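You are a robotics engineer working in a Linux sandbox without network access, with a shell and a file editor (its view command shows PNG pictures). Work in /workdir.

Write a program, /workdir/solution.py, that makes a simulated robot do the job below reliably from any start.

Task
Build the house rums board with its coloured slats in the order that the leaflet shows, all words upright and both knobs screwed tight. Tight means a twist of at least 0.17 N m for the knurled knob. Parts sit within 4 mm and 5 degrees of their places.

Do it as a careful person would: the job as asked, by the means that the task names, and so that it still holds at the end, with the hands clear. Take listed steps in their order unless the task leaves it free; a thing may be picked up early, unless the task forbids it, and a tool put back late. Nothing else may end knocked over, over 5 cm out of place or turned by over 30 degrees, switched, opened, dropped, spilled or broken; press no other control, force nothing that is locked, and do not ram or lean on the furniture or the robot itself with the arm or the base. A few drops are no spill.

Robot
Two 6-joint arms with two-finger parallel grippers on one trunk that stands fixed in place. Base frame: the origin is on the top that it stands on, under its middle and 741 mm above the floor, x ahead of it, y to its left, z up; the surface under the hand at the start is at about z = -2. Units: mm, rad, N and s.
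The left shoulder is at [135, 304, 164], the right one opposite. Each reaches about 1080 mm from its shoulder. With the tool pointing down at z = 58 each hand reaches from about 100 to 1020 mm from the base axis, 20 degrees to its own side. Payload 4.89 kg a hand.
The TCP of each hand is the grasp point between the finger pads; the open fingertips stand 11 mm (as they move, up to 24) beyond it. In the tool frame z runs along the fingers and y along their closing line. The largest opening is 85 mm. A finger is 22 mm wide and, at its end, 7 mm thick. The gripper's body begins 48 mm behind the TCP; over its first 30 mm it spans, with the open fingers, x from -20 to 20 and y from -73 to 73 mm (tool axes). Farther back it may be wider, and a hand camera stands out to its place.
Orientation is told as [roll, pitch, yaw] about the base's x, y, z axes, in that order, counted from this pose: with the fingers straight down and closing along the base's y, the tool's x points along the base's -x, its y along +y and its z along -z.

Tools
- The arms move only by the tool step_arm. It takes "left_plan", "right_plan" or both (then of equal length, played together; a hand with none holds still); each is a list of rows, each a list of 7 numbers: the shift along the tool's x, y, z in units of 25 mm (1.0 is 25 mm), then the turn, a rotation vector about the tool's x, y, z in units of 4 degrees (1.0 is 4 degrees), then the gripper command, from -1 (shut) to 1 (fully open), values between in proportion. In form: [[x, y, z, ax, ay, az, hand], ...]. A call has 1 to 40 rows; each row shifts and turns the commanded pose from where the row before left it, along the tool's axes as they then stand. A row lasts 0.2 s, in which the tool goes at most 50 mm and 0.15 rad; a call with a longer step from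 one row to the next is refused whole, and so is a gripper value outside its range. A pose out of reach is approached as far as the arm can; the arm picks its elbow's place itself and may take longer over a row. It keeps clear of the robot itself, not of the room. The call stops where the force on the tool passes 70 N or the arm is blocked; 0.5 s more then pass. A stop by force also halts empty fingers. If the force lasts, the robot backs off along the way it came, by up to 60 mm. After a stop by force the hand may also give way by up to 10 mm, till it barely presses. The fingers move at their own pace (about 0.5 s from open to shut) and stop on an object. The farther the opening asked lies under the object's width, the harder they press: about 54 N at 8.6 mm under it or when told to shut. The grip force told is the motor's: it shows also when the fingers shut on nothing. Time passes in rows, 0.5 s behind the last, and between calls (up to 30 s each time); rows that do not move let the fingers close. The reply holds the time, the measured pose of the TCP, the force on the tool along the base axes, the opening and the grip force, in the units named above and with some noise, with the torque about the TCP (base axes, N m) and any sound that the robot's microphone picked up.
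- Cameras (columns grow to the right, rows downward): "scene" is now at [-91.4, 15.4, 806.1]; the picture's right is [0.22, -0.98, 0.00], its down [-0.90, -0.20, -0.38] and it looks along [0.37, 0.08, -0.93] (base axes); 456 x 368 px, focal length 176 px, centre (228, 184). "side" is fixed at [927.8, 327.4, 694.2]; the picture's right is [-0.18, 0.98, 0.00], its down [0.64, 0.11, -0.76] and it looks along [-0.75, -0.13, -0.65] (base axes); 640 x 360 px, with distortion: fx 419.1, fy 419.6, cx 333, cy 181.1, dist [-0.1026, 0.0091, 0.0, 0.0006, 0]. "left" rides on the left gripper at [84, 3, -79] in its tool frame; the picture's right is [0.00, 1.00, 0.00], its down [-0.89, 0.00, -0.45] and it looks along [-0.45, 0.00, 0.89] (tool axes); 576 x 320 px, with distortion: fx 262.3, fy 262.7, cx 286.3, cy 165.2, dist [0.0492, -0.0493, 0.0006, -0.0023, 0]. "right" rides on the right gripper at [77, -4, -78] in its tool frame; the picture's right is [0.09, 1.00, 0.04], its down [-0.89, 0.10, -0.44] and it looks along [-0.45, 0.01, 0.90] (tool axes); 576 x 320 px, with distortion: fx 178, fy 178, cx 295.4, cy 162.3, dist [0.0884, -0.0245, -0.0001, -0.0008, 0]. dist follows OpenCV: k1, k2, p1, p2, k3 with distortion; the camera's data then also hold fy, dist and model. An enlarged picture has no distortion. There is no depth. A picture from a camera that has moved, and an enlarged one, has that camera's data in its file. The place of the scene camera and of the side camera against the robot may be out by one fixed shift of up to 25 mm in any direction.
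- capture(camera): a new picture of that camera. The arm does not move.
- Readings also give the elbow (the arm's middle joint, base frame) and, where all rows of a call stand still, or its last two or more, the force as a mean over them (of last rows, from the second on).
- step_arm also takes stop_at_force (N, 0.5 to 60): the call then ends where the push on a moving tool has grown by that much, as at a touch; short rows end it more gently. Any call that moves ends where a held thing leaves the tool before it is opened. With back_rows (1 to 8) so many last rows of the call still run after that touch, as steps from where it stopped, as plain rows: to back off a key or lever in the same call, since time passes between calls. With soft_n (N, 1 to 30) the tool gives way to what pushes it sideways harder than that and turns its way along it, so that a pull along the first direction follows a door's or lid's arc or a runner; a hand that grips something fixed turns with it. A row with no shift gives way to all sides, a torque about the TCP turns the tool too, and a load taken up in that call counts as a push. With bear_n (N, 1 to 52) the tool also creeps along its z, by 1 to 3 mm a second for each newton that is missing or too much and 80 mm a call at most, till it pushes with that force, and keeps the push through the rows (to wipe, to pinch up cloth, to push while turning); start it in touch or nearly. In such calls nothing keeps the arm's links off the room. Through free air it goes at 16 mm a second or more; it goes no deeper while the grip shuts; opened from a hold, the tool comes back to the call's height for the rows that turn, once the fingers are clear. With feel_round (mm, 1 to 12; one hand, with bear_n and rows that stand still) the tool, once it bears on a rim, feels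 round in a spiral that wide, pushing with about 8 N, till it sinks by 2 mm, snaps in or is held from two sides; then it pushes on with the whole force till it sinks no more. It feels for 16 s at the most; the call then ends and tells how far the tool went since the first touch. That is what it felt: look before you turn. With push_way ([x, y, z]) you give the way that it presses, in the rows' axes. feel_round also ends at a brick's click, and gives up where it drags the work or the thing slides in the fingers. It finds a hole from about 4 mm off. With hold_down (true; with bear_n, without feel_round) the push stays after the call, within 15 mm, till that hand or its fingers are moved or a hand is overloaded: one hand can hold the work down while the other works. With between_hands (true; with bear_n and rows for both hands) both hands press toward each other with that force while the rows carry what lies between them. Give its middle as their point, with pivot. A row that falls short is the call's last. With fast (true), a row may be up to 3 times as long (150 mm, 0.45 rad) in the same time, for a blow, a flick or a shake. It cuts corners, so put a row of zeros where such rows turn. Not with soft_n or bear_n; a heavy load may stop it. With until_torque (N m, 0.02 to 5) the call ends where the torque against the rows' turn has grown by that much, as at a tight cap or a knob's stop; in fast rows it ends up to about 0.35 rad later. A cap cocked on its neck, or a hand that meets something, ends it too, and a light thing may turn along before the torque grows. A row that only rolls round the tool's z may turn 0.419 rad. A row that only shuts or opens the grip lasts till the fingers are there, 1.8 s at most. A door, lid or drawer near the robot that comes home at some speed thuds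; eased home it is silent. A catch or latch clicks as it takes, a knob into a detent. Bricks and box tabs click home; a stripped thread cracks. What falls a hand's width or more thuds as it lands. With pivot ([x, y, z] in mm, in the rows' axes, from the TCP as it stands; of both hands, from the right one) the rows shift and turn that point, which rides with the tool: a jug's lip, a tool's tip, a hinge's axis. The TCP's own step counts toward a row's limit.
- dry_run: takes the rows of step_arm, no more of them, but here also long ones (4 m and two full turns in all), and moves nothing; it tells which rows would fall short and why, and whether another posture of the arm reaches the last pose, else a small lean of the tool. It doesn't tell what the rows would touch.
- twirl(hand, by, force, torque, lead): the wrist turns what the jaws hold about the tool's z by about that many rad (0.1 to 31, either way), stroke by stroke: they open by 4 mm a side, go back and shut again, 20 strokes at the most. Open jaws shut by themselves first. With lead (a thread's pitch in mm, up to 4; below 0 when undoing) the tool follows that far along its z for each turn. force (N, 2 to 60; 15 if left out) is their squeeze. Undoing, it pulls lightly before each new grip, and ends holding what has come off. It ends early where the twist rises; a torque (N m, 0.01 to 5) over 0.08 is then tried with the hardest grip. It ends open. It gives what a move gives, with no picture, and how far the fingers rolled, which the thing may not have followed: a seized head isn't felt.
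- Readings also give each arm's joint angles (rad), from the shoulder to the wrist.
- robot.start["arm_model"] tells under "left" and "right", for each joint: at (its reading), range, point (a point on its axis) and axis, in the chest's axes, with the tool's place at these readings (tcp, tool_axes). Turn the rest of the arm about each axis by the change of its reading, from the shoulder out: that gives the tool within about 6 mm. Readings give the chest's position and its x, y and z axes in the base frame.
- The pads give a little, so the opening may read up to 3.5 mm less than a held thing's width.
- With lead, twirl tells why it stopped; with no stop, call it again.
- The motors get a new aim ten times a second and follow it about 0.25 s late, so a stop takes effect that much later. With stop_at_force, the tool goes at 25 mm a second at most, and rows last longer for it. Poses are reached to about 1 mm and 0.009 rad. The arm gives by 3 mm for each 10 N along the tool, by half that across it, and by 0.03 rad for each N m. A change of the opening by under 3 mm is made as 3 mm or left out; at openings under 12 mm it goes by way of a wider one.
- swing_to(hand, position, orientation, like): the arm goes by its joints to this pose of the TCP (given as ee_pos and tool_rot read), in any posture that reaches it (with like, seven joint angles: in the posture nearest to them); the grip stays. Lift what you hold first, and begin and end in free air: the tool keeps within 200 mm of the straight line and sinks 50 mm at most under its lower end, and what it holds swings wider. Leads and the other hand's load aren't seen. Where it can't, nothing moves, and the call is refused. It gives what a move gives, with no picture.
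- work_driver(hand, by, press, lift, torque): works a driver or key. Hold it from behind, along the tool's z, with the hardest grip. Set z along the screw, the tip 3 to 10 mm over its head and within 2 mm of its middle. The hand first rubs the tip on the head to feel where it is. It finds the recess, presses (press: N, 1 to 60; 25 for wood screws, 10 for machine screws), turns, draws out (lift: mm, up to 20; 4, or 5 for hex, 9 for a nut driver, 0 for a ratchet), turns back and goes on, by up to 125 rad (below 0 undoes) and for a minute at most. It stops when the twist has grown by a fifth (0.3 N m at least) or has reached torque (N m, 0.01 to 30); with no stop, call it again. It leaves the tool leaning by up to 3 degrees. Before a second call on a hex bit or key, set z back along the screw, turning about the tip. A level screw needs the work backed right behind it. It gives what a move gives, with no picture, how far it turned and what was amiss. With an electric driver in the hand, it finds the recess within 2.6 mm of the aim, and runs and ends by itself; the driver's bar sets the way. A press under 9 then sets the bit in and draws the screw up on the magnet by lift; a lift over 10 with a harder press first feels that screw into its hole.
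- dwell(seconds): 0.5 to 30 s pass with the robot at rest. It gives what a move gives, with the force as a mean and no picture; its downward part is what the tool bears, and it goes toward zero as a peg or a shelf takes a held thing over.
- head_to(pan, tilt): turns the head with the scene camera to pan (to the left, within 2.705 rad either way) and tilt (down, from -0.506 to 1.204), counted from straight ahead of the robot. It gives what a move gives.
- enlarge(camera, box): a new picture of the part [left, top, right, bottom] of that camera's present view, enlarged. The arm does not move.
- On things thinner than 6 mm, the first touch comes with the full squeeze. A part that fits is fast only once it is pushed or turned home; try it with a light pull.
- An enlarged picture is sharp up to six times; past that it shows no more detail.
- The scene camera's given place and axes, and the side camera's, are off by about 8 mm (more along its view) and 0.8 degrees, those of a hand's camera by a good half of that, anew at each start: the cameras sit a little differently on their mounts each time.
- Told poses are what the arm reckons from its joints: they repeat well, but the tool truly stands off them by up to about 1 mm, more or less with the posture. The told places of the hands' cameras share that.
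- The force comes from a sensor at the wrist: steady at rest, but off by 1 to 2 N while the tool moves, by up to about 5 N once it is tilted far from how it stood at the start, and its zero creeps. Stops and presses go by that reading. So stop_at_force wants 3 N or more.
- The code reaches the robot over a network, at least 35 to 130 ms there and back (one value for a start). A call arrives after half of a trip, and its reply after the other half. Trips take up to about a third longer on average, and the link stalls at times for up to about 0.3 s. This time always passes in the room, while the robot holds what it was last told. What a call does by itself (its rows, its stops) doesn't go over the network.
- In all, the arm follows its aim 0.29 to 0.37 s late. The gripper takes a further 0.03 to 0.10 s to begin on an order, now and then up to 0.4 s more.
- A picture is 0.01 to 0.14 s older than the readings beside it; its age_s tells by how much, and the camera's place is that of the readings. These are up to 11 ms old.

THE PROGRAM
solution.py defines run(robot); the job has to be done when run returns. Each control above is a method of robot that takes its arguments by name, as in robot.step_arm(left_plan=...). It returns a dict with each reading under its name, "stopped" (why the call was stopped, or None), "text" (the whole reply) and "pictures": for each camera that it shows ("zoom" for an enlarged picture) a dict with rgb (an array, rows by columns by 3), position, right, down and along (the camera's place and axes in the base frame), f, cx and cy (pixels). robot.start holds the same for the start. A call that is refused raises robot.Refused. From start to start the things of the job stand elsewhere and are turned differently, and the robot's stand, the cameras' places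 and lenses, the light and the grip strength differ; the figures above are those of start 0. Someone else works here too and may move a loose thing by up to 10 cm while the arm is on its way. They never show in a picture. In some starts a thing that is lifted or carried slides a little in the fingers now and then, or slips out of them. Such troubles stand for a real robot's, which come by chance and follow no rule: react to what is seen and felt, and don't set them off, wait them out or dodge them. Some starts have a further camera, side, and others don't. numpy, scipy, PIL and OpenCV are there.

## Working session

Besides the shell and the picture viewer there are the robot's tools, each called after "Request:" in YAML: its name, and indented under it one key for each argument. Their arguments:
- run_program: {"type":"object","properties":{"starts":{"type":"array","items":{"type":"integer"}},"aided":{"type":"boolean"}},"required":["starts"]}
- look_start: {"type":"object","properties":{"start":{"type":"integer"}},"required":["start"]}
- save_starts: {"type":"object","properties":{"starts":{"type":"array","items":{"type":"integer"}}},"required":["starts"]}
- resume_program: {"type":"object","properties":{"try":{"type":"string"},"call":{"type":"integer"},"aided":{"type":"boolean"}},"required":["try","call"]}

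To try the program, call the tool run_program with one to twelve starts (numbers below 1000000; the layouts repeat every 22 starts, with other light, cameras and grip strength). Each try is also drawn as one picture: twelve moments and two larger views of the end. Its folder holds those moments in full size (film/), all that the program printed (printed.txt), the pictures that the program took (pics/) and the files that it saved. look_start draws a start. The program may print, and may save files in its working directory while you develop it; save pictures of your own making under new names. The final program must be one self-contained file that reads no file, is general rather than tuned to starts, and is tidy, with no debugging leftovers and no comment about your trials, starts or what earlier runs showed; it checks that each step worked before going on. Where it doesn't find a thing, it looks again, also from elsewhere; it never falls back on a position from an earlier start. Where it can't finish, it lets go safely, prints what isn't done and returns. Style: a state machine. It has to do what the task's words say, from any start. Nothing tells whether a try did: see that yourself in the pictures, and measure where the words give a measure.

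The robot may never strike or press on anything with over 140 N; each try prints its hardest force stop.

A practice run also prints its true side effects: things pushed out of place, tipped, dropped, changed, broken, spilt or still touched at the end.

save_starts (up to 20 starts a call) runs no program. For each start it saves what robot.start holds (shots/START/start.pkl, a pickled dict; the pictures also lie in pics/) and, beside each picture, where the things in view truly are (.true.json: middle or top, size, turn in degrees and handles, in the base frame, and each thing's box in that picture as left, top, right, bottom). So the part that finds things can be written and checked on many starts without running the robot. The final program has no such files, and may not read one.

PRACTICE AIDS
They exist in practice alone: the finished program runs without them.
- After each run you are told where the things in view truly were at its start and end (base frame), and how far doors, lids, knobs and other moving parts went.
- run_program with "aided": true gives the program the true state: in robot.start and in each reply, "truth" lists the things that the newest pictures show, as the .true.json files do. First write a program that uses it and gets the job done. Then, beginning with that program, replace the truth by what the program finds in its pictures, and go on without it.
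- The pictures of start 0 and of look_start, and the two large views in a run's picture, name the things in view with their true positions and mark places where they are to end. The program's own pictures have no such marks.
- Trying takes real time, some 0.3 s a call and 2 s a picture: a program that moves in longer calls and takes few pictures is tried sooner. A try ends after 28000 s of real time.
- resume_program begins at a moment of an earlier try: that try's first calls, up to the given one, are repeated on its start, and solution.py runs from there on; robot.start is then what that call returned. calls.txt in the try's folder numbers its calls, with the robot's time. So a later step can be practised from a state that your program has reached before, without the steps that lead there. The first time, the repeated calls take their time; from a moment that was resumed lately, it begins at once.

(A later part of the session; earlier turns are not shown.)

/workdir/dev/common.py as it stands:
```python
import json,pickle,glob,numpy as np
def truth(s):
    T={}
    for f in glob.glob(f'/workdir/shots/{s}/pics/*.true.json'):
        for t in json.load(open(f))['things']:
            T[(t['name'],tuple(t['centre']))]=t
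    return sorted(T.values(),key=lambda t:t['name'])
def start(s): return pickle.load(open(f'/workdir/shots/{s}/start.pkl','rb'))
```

View /workdir/dev/lay1.png

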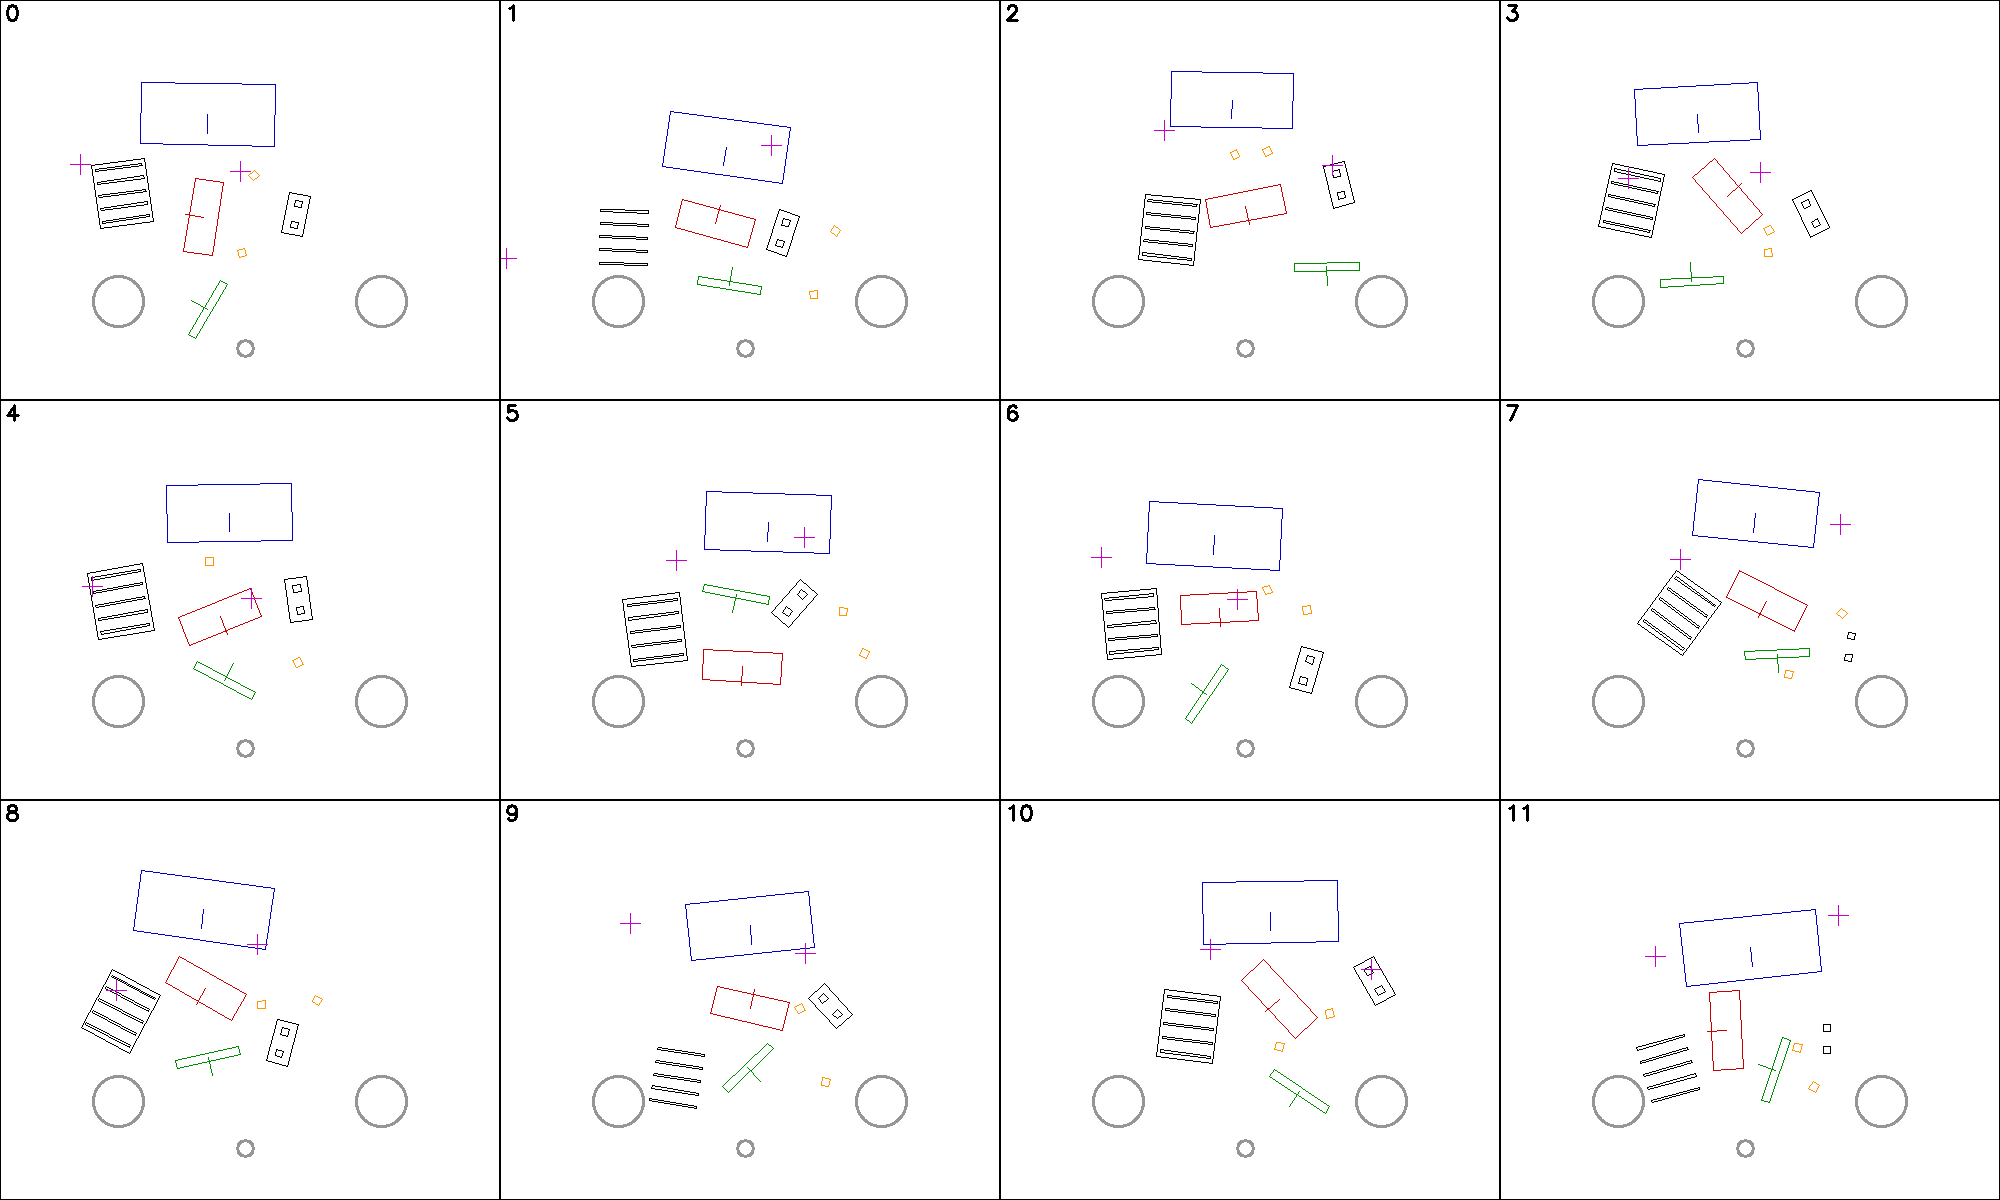

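View /workdir/dev/lay2.png

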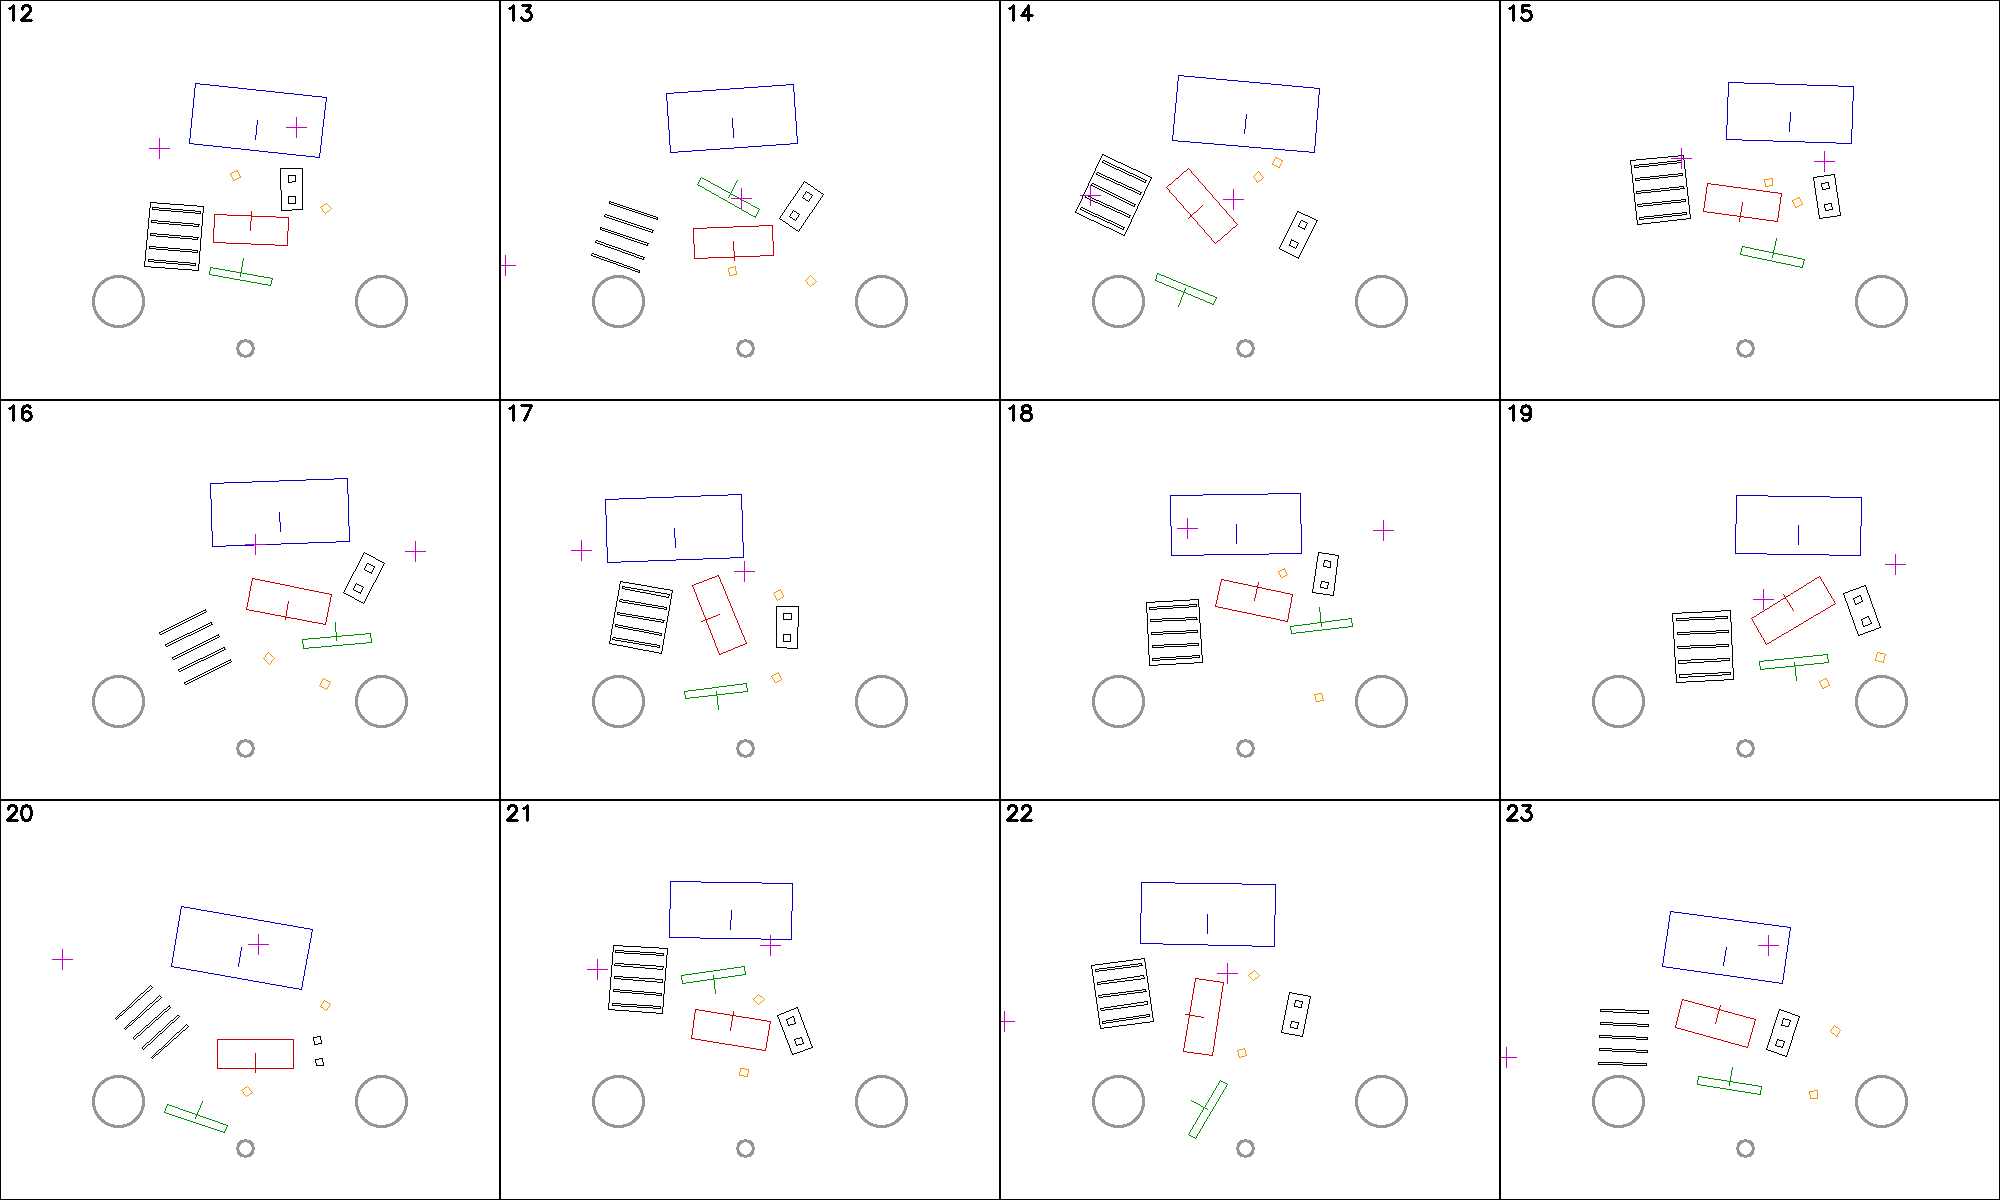

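```bash
cd /workdir; cat > solution.py <<'E'
import numpy as np, pickle
def run(robot):
    s=robot.start
    print(s.keys())
    print(s['truth'])
    def box(cam,c,half):
        p=s['pictures'][cam]; d=np.array(c)-p['position']; z=d@p['along']
        u=p['cx']+p['f']*(d@p['right'])/z; v=p['cy']+p['f']*(d@p['down'])/z; h=half*p['f']/z
        return [u-h*1.24,v-h,u+h*1.24,v+h]
    T=s['truth']
    if isinstance(T,dict): T=T.get('things',T)
    for t in T:
        if t['name'] in('leaflet','board foot','slat block','title rail','post block'):
            r=robot.enlarge(camera='scene',box=[int(x) for x in box('scene',t['centre'],220 if t['name']=='leaflet' else 150)])
            print(t['name'],r['text'],{k:(v if k!='rgb' else v.shape) for k,v in r['pictures']['zoom'].items()})
            if t['name']!='leaflet':
                r=robot.enlarge(camera='side',box=[int(x) for x in box('side',np.array(t['centre'])+[0,0,80*(t['name']=='post block')],110)])
E
```

```text
(no output)
```

Request:
run_program:
  starts: [1]
  aided: true

```text
start 1: the program ran to its end; ended at 1 s after 7 calls; force stops 0; side effects: none; picture: runs/004_start1/film.png
truly, at the start (base frame, mm): board foot middle [309.0, 111.0, 12.0], turned 75.0 degrees; grooved post middle [245.0, -95.0, 108.0], turned 72.0 degrees; grooved post middle [311.0, -116.0, 108.0], turned 75.0 degrees; mint slat middle [222.0, 405.0, 13.0], turned 88.0 degrees; hibiscus slat middle [306.0, 402.0, 13.0], turned -92.0 degrees; coffee slat middle [264.0, 404.0, 13.0], turned 88.0 degrees; banana slat middle [179.0, 406.0, 13.0], turned 88.0 degrees; coconut slat middle [348.0, 401.0, 13.0], turned -92.0 degrees; title rail middle [110.0, 65.0, 6.0], turned 81.0 degrees; knurled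 knob middle [81.0, -204.0, 1.0], turned -178.0 degrees; knurled knob middle [285.0, -273.0, 1.0], turned 55.0 degrees; leaflet middle [553.0, 75.0, 115.0], turned -98.0 degrees; post block middle [278.0, -105.0, 9.0], turned -108.0 degrees
truly, at the end (base frame, mm): board foot middle [309.0, 111.0, 12.0], turned 75.0 degrees; grooved post middle [245.0, -95.0, 108.0], turned 72.0 degrees; grooved post middle [311.0, -116.0, 108.0], turned 75.0 degrees; mint slat middle [222.0, 405.0, 13.0], turned 88.0 degrees; hibiscus slat middle [306.0, 402.0, 13.0], turned -92.0 degrees; coffee slat middle [264.0, 404.0, 13.0], turned 88.0 degrees; banana slat middle [179.0, 406.0, 13.0], turned 88.0 degrees; coconut slat middle [348.0, 401.0, 13.0], turned -92.0 degrees; title rail middle [110.0, 65.0, 6.0], turned 81.0 degrees; knurled knob middle [81.0, -204.0, 1.0], turned -178.0 degrees; knurled knob middle [285.0, -273.0, 1.0], turned 55.0 degrees; leaflet middle [553.0, 75.0, 115.0], turned -98.0 degrees; post block middle [278.0, -105.0, 9.0], turned -108.0 degrees
_z': [-2.0, 27.0]}, {'name': 'hibiscus slat', 'centre': [306.0, 402.0, 13.0], 'size': [154.0, 7.0, 29.0], 'yaw': -92.0, 'tilt': 0, 'foot_top_z': [-2.0, 27.0]}, {'name': 'coffee slat', 'centre': [264.0, 404.0, 13.0], 'size': [154.0, 7.0, 29.0], 'yaw': 88.0, 'tilt': 0, 'foot_top_z': [-2.0, 27.0]}, {'name': 'banana slat', 'centre': [179.0, 406.0, 13.0], 'size': [154.0, 7.0, 29.0], 'yaw': 88.0, 'tilt': 0, 'foot_top_z': [-2.0, 27.0]}, {'name': 'coconut slat', 'centre': [348.0, 401.0, 13.0], 'size': [154.0, 7.0, 29.0], 'yaw': -92.0, 'tilt': 0, 'foot_top_z': [-2.0, 27.0]}, {'name': 'title rail', 'centre': [110.0, 65.0, 6.0], 'size': [204.0, 25.0, 29.0], 'yaw': 81.0, 'tilt': 0, 'foot_top_z': [-8.0, 21.0]}, {'name':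 'knurled knob', 'centre': [81.0, -204.0, 1.0], 'size': [24.0, 24.0, 18.0], 'yaw': -178.0, 'tilt': 0, 'foot_top_z': [-8.0, 10.0]}, {'name': 'knurled knob', 'centre': [285.0, -273.0, 1.0], 'size': [24.0, 24.0, 18.0], 'yaw': 55.0, 'tilt': 0, 'foot_top_z': [-8.0, 10.0]}, {'name': 'leaflet', 'centre': [553.0, 75.0, 115.0], 'size': [389.0, 179.0, 246.0], 'yaw': -98.0, 'tilt': 0, 'foot_top_z': [-8.0, 238.0]}, {'name': 'post block', 'centre': [278.0, -105.0, 9.0], 'size': [69.0, 135.0, 35.0], 'yaw': -108.0, 'tilt': 0, 'foot_top_z': [-8.0, 26.0]}]
board foot 5.49 times; it has an f, cx and cy of its own {'position': array([-82.9,  25.2, 814.1]), 'right': array([ 0.3102, -0.9507,  0.    ]), 'down': array([-0.8387, -0.2737, -0.4709]), 'along': array([ 0.4476,  0.1461, -0.8822]), 'f': 1091.7, 'cx': 181.3, 'cy': 156.5, 'age_s': 0.108, 'rgb': (368, 456, 3)}
title rail 4.96 times; it has an f, cx and cy of its own {'position': array([-82.9,  25.2, 814.1]), 'right': array([ 0.3102, -0.9507,  0.    ]), 'down': array([-0.8387, -0.2737, -0.4709]), 'along': array([ 0.4476,  0.1461, -0.8822]), 'f': 984.9, 'cx': 203.2, 'cy': -68.8, 'age_s': 0.122, 'rgb': (368, 456, 3)}
leaflet 3.83 times; it has an f, cx and cy of its own {'position': array([-82.9,  25.2, 814.1]), 'right': array([ 0.3102, -0.9507,  0.    ]), 'down': array([-0.8387, -0.2737, -0.4709]), 'along': array([ 0.4476,  0.1461, -0.8822]), 'f': 761.4, 'cx': 103.5, 'cy': 367.9, 'age_s': 0.136, 'rgb': (368, 456, 3)}
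post block 5.24 times; it has an f, cx and cy of its own {'position': array([-82.9,  25.2, 814.1]), 'right': array([ 0.3102, -0.9507,  0.    ]), 'down': array([-0.8387, -0.2737, -0.4709]), 'along': array([ 0.4476,  0.1461, -0.8822]), 'f': 1041.5, 'cx': -57.7, 'cy': 47.7, 'age_s': 0.126, 'rgb': (368, 456, 3)}
```

```bash
cd /workdir; ls -R runs/004_start1; cat runs/004_start1/calls.txt; cat > dev/mont.py <<'E'
import sys,cv2,numpy as np
def mont(files,out,cols=3,scale=1.0):
    ims=[cv2.imread(f) if isinstance(f,str) else f for f in files]
    ims=[cv2.resize(i,None,fx=scale,fy=scale,interpolation=cv2.INTER_CUBIC if scale>1 else cv2.INTER_AREA) for i in ims]
    h=max(i.shape[0] for i in ims); w=max(i.shape[1] for i in ims)
    rows=(len(ims)+cols-1)//cols
    M=np.zeros((rows*h,min(cols,len(ims))*w,3),np.uint8)
    for k,i in enumerate(ims):
        if i.ndim==2: i=cv2.cvtColor(i,cv2.COLOR_GRAY2BGR)
        M[k//cols*h:k//cols*h+i.shape[0],k%cols*w:k%cols*w+i.shape[1]]=i
        if isinstance(files[k],str): cv2.putText(M,'/'.join(files[k].split('/')[-3:]).replace('/pics',''),(k%cols*w+3,k//cols*h+12),0,.4,(0,255,0),1)
    cv2.imwrite(out,M)
if __name__=='__main__':
    mont(sys.argv[4:],sys.argv[1],int(sys.argv[2]),float(sys.argv[3]))
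E
python3 dev/mont.py dev/m.png 3 1 runs/004_start1/pics/*zoom*.png
```

```text
runs/004_start1:
calls.txt
film
film.png
pics
printed.txt
solution.py

runs/004_start1/film:
00_0s.png
01_0s.png
02_0s.png
03_0s.png
04_0s.png
05_0s.png
06_1s.png
07_1s.png
08_1s.png
09_1s.png
10_1s.png
11_1s.png

runs/004_start1/pics:
000_left.json
000_left.png
000_right.json
000_right.png
000_scene.json
000_scene.png
000_side.json
000_side.png
001_zoom.json
001_zoom.png
002_zoom.json
002_zoom.png
003_zoom.json
003_zoom.png
004_zoom.json
004_zoom.png
005_zoom.json
005_zoom.png
006_zoom.json
006_zoom.png
007_zoom.json
007_zoom.png
1 0.1 s enlarge
2 0.2 s enlarge
3 0.2 s enlarge
4 0.3 s enlarge
5 0.4 s enlarge
6 0.5 s enlarge
7 0.6 s enlarge
```

View /workdir/dev/m.png

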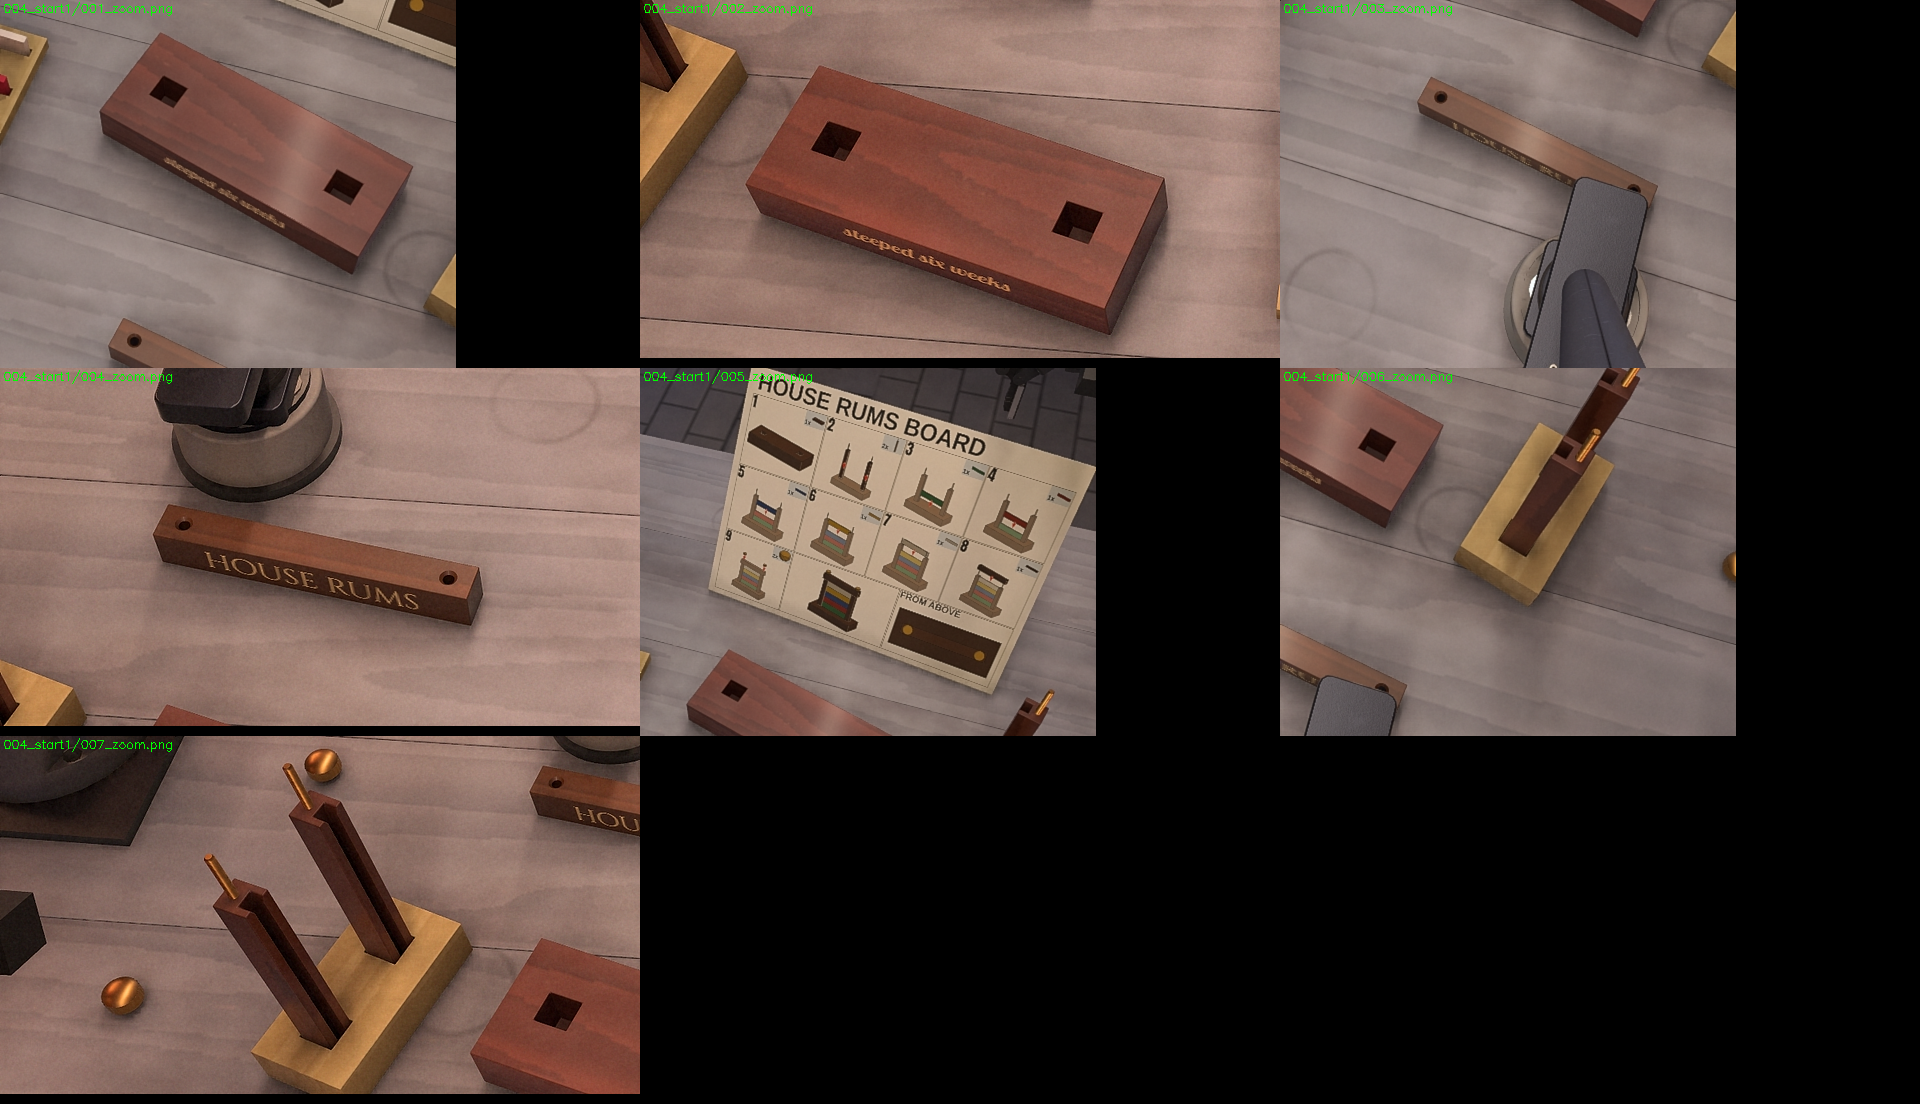

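```bash
cd /workdir; python3 dev/mont.py dev/m.png 4 1 $(for s in 2 3 4 5 6 7 8 9 10 11 12 13 14 15 16 17 18 19 20 21; do echo shots/$s/pics/000_scene.png; done); cd dev; python3 -c "
from common import *
for s in range(40):
    d=start(s); P=d['pictures']
    print(s,[(c,P[c]['rgb'].shape[:2],P[c]['f']) for c in P], P['scene']['position'], P['side']['position'], d['head pan, tilt'], (P['left']['position']-d['left_ee_pos']).round(),(P['right']['position']-d['right_ee_pos']).round(), d['arm_model']['left']['point'][0])
" | cut -c1-330
```

```text
0 [('scene', (368, 456), 176.0), ('right', (320, 576), 178.0), ('left', (320, 576), 262.3), ('side', (360, 640), 419.1)] [-91.4  15.4 806.1] [927.8 327.4 694.2] [0.222, 1.185] [-84.   4.  80.] [-77.  -4.  78.] [60.0, 420.0, 0.0]
1 [('scene', (368, 456), 198.7), ('right', (320, 576), 191.5), ('left', (320, 576), 203.1), ('side', (360, 640), 449.4)] [-82.9  25.2 814.1] [808.9 356.9 950.5] [0.316, 1.08] [-83.  -4.  77.] [-77.  -6.  81.] [60.0, 420.0, 0.0]
2 [('scene', (368, 456), 173.6), ('right', (320, 576), 194.6), ('left', (320, 576), 180.3), ('side', (360, 640), 434.9)] [-91.7   7.6 805.1] [ 872.7 -302.   722.5] [0.112, 1.201] [-75.   5.  76.] [-77.   1.  80.] [60.0, 420.0, 0.0]
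3 [('scene', (368, 456), 224.4), ('right', (320, 576), 160.9), ('left', (320, 576), 184.7), ('side', (360, 640), 473.1)] [-90.7   8.4 805.8] [ 184.9 -621.2  612.8] [0.12, 1.19] [-75.   4.  77.] [-78.  -5.  81.] [60.0, 420.0, 0.0]
4 [('scene', (368, 456), 192.3), ('right', (320, 576), 186.3), ('left', (320, 576), 210.7), ('side', (360, 640), 392.6)] [-84.1  14.5 811.1] [864.8 246.5 781.4] [0.188, 1.119] [-81.   1.  80.] [-84.  -5.  81.] [60.0, 420.0, 0.0]
5 [('scene', (368, 456), 217.0), ('right', (320, 576), 195.1), ('left', (320, 576), 182.5), ('side', (360, 640), 477.8)] [-79.2   4.2 813.8] [1001.1   57.6  597.3] [0.051, 1.084] [-78.   1.  83.] [-82.  -3.  81.] [60.0, 420.0, 0.0]
6 [('scene', (368, 456), 203.2), ('right', (320, 576), 165.5), ('left', (320, 576), 202.1), ('side', (360, 640), 410.7)] [-91.7  15.8 806. ] [773.4 156.6 895. ] [0.227, 1.189] [-84.   2.  79.] [-83.   6.  81.] [60.0, 420.0, 0.0]
7 [('scene', (368, 456), 212.3), ('right', (320, 576), 244.4), ('left', (320, 576), 189.9), ('side', (360, 640), 440.6)] [-82.7  -1.6 811.1] [896.  -39.  830.6] [-0.021, 1.119] [-82.  -0.  81.] [-83.  -3.  77.] [60.0, 420.0, 0.0]
8 [('scene', (368, 456), 191.5), ('right', (320, 576), 159.3), ('left', (320, 576), 184.2), ('side', (360, 640), 454.7)] [-80.9  16.7 813.9] [1084.1  565.5  961.6] [0.208, 1.084] [-82.  -2.  79.] [-78.   3.  79.] [60.0, 420.0, 0.0]
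9 [('scene', (368, 456), 176.2), ('right', (320, 576), 181.5), ('left', (320, 576), 222.7), ('side', (360, 640), 416.7)] [-88.7 -18.8 808.4] [ 920.2 -310.7  785.5] [-0.258, 1.154] [-78.   2.  77.] [-81.   6.  79.] [60.0, 420.0, 0.0]
10 [('scene', (368, 456), 214.2), ('right', (320, 576), 191.6), ('left', (320, 576), 171.5), ('side', (360, 640), 409.4)] [-81.9 -14.5 812.7] [ 952.1 -168.3  641. ] [-0.183, 1.098] [-77.  -1.  78.] [-83.  -3.  76.] [60.0, 420.0, 0.0]
11 [('scene', (368, 456), 174.5), ('right', (320, 576), 163.0), ('left', (320, 576), 179.5), ('side', (360, 640), 468.4)] [-78.    8.5 815.2] [1221.7   96.8 1012.9] [0.105, 1.066] [-82.   4.  80.] [-76.  -5.  76.] [60.0, 420.0, 0.0]
12 [('scene', (368, 456), 210.7), ('right', (320, 576), 168.7), ('left', (320, 576), 192.0), ('side', (360, 640), 437.4)] [-84.1  14.7 811. ] [ 448.6 -651.5  605.4] [0.19, 1.119] [-78.  -5.  83.] [-77.   1.  77.] [60.0, 420.0, 0.0]
13 [('scene', (368, 456), 182.1), ('right', (320, 576), 172.3), ('left', (320, 576), 190.6), ('side', (360, 640), 450.5)] [-91.7  23.4 807.3] [829.  650.6 903.2] [0.33, 1.169] [-82.  -5.  80.] [-80.   4.  82.] [60.0, 420.0, 0.0]
14 [('scene', (368, 456), 231.9), ('right', (320, 576), 176.1), ('left', (320, 576), 173.2), ('side', (360, 640), 451.0)] [-85.3  23.2 811.8] [-117.3 -223.9  923.1] [0.3, 1.11] [-82.  -0.  78.] [-83.  -4.  81.] [60.0, 420.0, 0.0]
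15 [('scene', (368, 456), 194.0), ('right', (320, 576), 189.2), ('left', (320, 576), 190.2), ('side', (360, 640), 435.4)] [-77.6 -16.6 816.6] [  79.2 -425.4  882.3] [-0.199, 1.051] [-82.  -2.  81.] [-77.   6.  83.] [60.0, 420.0, 0.0]
16 [('scene', (368, 456), 216.2), ('right', (320, 576), 174.1), ('left', (320, 576), 162.4), ('side', (360, 640), 453.7)] [-78.4  -5.9 814.6] [985.9   3.5 771.2] [-0.072, 1.073] [-84.   6.  82.] [-86.  -2.  82.] [60.0, 420.0, 0.0]
17 [('scene', (368, 456), 176.2), ('right', (320, 576), 153.5), ('left', (320, 576), 166.2), ('side', (360, 640), 487.4)] [-84.6  23.6 812.3] [-468.2  869.2 1027.8] [0.304, 1.101] [-85.   2.  81.] [-80.  -2.  79.] [60.0, 420.0, 0.0]
18 [('scene', (368, 456), 173.9), ('right', (320, 576), 168.5), ('left', (320, 576), 151.9), ('side', (360, 640), 477.8)] [-78.1  -6.1 815. ] [ 967.6 -113.3  822. ] [-0.075, 1.07] [-80.   5.  82.] [-75.  -4.  78.] [60.0, 420.0, 0.0]
19 [('scene', (368, 456), 228.7), ('right', (320, 576), 167.7), ('left', (320, 576), 171.0), ('side', (360, 640), 463.8)] [-82.8 -19.6 812.9] [ 974.7 -221.1 1148.5] [-0.248, 1.096] [-78.  -4.  83.] [-80.  -6.  81.] [60.0, 420.0, 0.0]
20 [('scene', (368, 456), 212.7), ('right', (320, 576), 195.8), ('left', (320, 576), 168.9), ('side', (360, 640), 421.3)] [-94.6   4.4 803.2] [807.2 381.2 889.7] [0.066, 1.229] [-77.   1.  78.] [-80.   3.  82.] [60.0, 420.0, 0.0]
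21 [('scene', (368, 456), 177.5), ('right', (320, 576), 192.3), ('left', (320, 576), 170.2), ('side', (360, 640), 389.9)] [-79.3   6.4 813.9] [924.3 372.  705. ] [0.079, 1.082] [-84.   1.  81.] [-76.   4.  77.] [60.0, 420.0, 0.0]
22 [('scene', (368, 456), 208.8), ('right', (320, 576), 231.1), ('left', (320, 576), 173.6), ('side', (360, 640), 429.4)] [-91.2  17.1 806.5] [-417.1 -239.7  698.8] [0.243, 1.18] [-82.   4.  80.] [-80.  -6.  75.] [60.0, 420.0, 0.0]
23 [('scene', (368, 456), 178.6), ('right', (320, 576), 166.1), ('left', (320, 576), 171.3), ('side', (360, 640), 451.4)] [-77.6  13.9 816.2] [798.4 402.1 951.8] [0.166, 1.056] [-81.   1.  78.] [-78.   5.  82.] [60.0, 420.0, 0.0]
24 [('scene', (368, 456), 200.2), ('right', (320, 576), 186.3), ('left', (320, 576), 189.4), ('side', (360, 640), 463.8)] [-70.5  12.3 822.5] [  62.9 -671.9  698.7] [0.136, 0.983] [-82.  -1.  76.] [-78.  -1.  78.] [60.0, 420.0, 0.0]
25 [('scene', (368, 456), 206.1), ('right', (320, 576), 197.9), ('left', (320, 576), 162.7), ('side', (360, 640), 459.2)] [-83.3  10.7 811.1] [-264.3  614.9  752.4] [0.136, 1.117] [-80.  -2.  80.] [-84.   3.  81.] [60.0, 420.0, 0.0]
26 [('scene', (368, 456), 220.0), ('right', (320, 576), 197.5), ('left', (320, 576), 166.1), ('side', (360, 640), 468.4)] [-86.6  16.8 809.5] [ 111.9 -598.6  636. ] [0.225, 1.138] [-83.  -5.  79.] [-76.  -3.  81.] [60.0, 420.0, 0.0]
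27 [('scene', (368, 456), 172.0), ('right', (320, 576), 185.8), ('left', (320, 576), 159.4), ('side', (360, 640), 371.5)] [-78.5 -13.4 815.3] [794.3  98.6 852.4] [-0.162, 1.065] [-78.  -0.  82.] [-80.  -0.  82.] [60.0, 420.0, 0.0]
28 [('scene', (368, 456), 229.8), ('right', (320, 576), 186.4), ('left', (320, 576), 196.5), ('side', (360, 640), 387.6)] [-90.3  16.3 807. ] [775.4 411.6 801.2] [0.23, 1.173] [-85.  -6.  82.] [-80.  -2.  76.] [60.0, 420.0, 0.0]
29 [('scene', (368, 456), 181.9), ('right', (320, 576), 165.0), ('left', (320, 576), 184.8), ('side', (360, 640), 398.3)] [-82.2  -5.6 811.7] [887.2 163.6 722.9] [-0.073, 1.112] [-82.  -1.  83.] [-82.  -1.  81.] [60.0, 420.0, 0.0]
30 [('scene', (368, 456), 229.4), ('right', (320, 576), 182.6), ('left', (320, 576), 192.7), ('side', (360, 640), 410.4)] [-84.7  24.4 812.5] [878.9 641.4 646.2] [0.314, 1.101] [-77.   0.  83.] [-80.   3.  81.] [60.0, 420.0, 0.0]
31 [('scene', (368, 456), 176.9), ('right', (320, 576), 154.5), ('left', (320, 576), 180.6), ('side', (360, 640), 473.1)] [-84.   -4.9 810.2] [ 424.6 -672.3  696.8] [-0.065, 1.131] [-78.   4.  82.] [-79.  -4.  81.] [60.0, 420.0, 0.0]
32 [('scene', (368, 456), 213.3), ('right', (320, 576), 192.3), ('left', (320, 576), 175.6), ('side', (360, 640), 473.1)] [-80.4 -22.9 815.5] [ 566.7  603.4 1134.8] [-0.279, 1.063] [-81.   1.  83.] [-79.   0.  77.] [60.0, 420.0, 0.0]
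33 [('scene', (368, 456), 234.2), ('right', (320, 576), 190.6), ('left', (320, 576), 175.4), ('side', (360, 640), 410.3)] [-88.1  -1.9 807.2] [897.9  97.  907.2] [-0.026, 1.171] [-77.  -4.  79.] [-79.   2.  84.] [60.0, 420.0, 0.0]
34 [('scene', (368, 456), 208.5), ('right', (320, 576), 185.9), ('left', (320, 576), 179.3), ('side', (360, 640), 454.7)] [-80.4   6.4 813. ] [ 436.9 -579.5  685.7] [0.08, 1.094] [-77.   7.  78.] [-76.  -1.  82.] [60.0, 420.0, 0.0]
35 [('scene', (368, 456), 197.1), ('right', (320, 576), 185.8), ('left', (320, 576), 196.1), ('side', (360, 640), 442.1)] [-81.1  20.1 814.2] [862.3 787.5 784.5] [0.25, 1.079] [-78.   3.  83.] [-74.  -1.  79.] [60.0, 420.0, 0.0]
36 [('scene', (368, 456), 211.0), ('right', (320, 576), 191.3), ('left', (320, 576), 166.2), ('side', (360, 640), 468.4)] [-86.   26.1 811.9] [1372.7  202.2 1361.1] [0.34, 1.107] [-76.   4.  77.] [-86.   1.  83.] [60.0, 420.0, 0.0]
37 [('scene', (368, 456), 194.4), ('right', (320, 576), 178.0), ('left', (320, 576), 158.2), ('side', (360, 640), 366.5)] [-76.7   0.9 815.8] [945.8 321.5 706.1] [0.01, 1.058] [-78.   3.  80.] [-80.   6.  77.] [60.0, 420.0, 0.0]
38 [('scene', (368, 456), 191.5), ('right', (320, 576), 156.6), ('left', (320, 576), 179.8), ('side', (360, 640), 459.2)] [-76.7 -10.6 816.5] [1256.5  135.7  839.2] [-0.126, 1.051] [-80.   1.  77.] [-78.  -5.  82.] [60.0, 420.0, 0.0]
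39 [('scene', (368, 456), 211.8), ('right', (320, 576), 187.3), ('left', (320, 576), 170.3), ('side', (360, 640), 473.1)] [-88.4  18.4 808.6] [-235.8 1120.9  797.1] [0.253, 1.152] [-81.  -2.  83.] [-78.  -2.  76.] [60.0, 420.0, 0.0]
```

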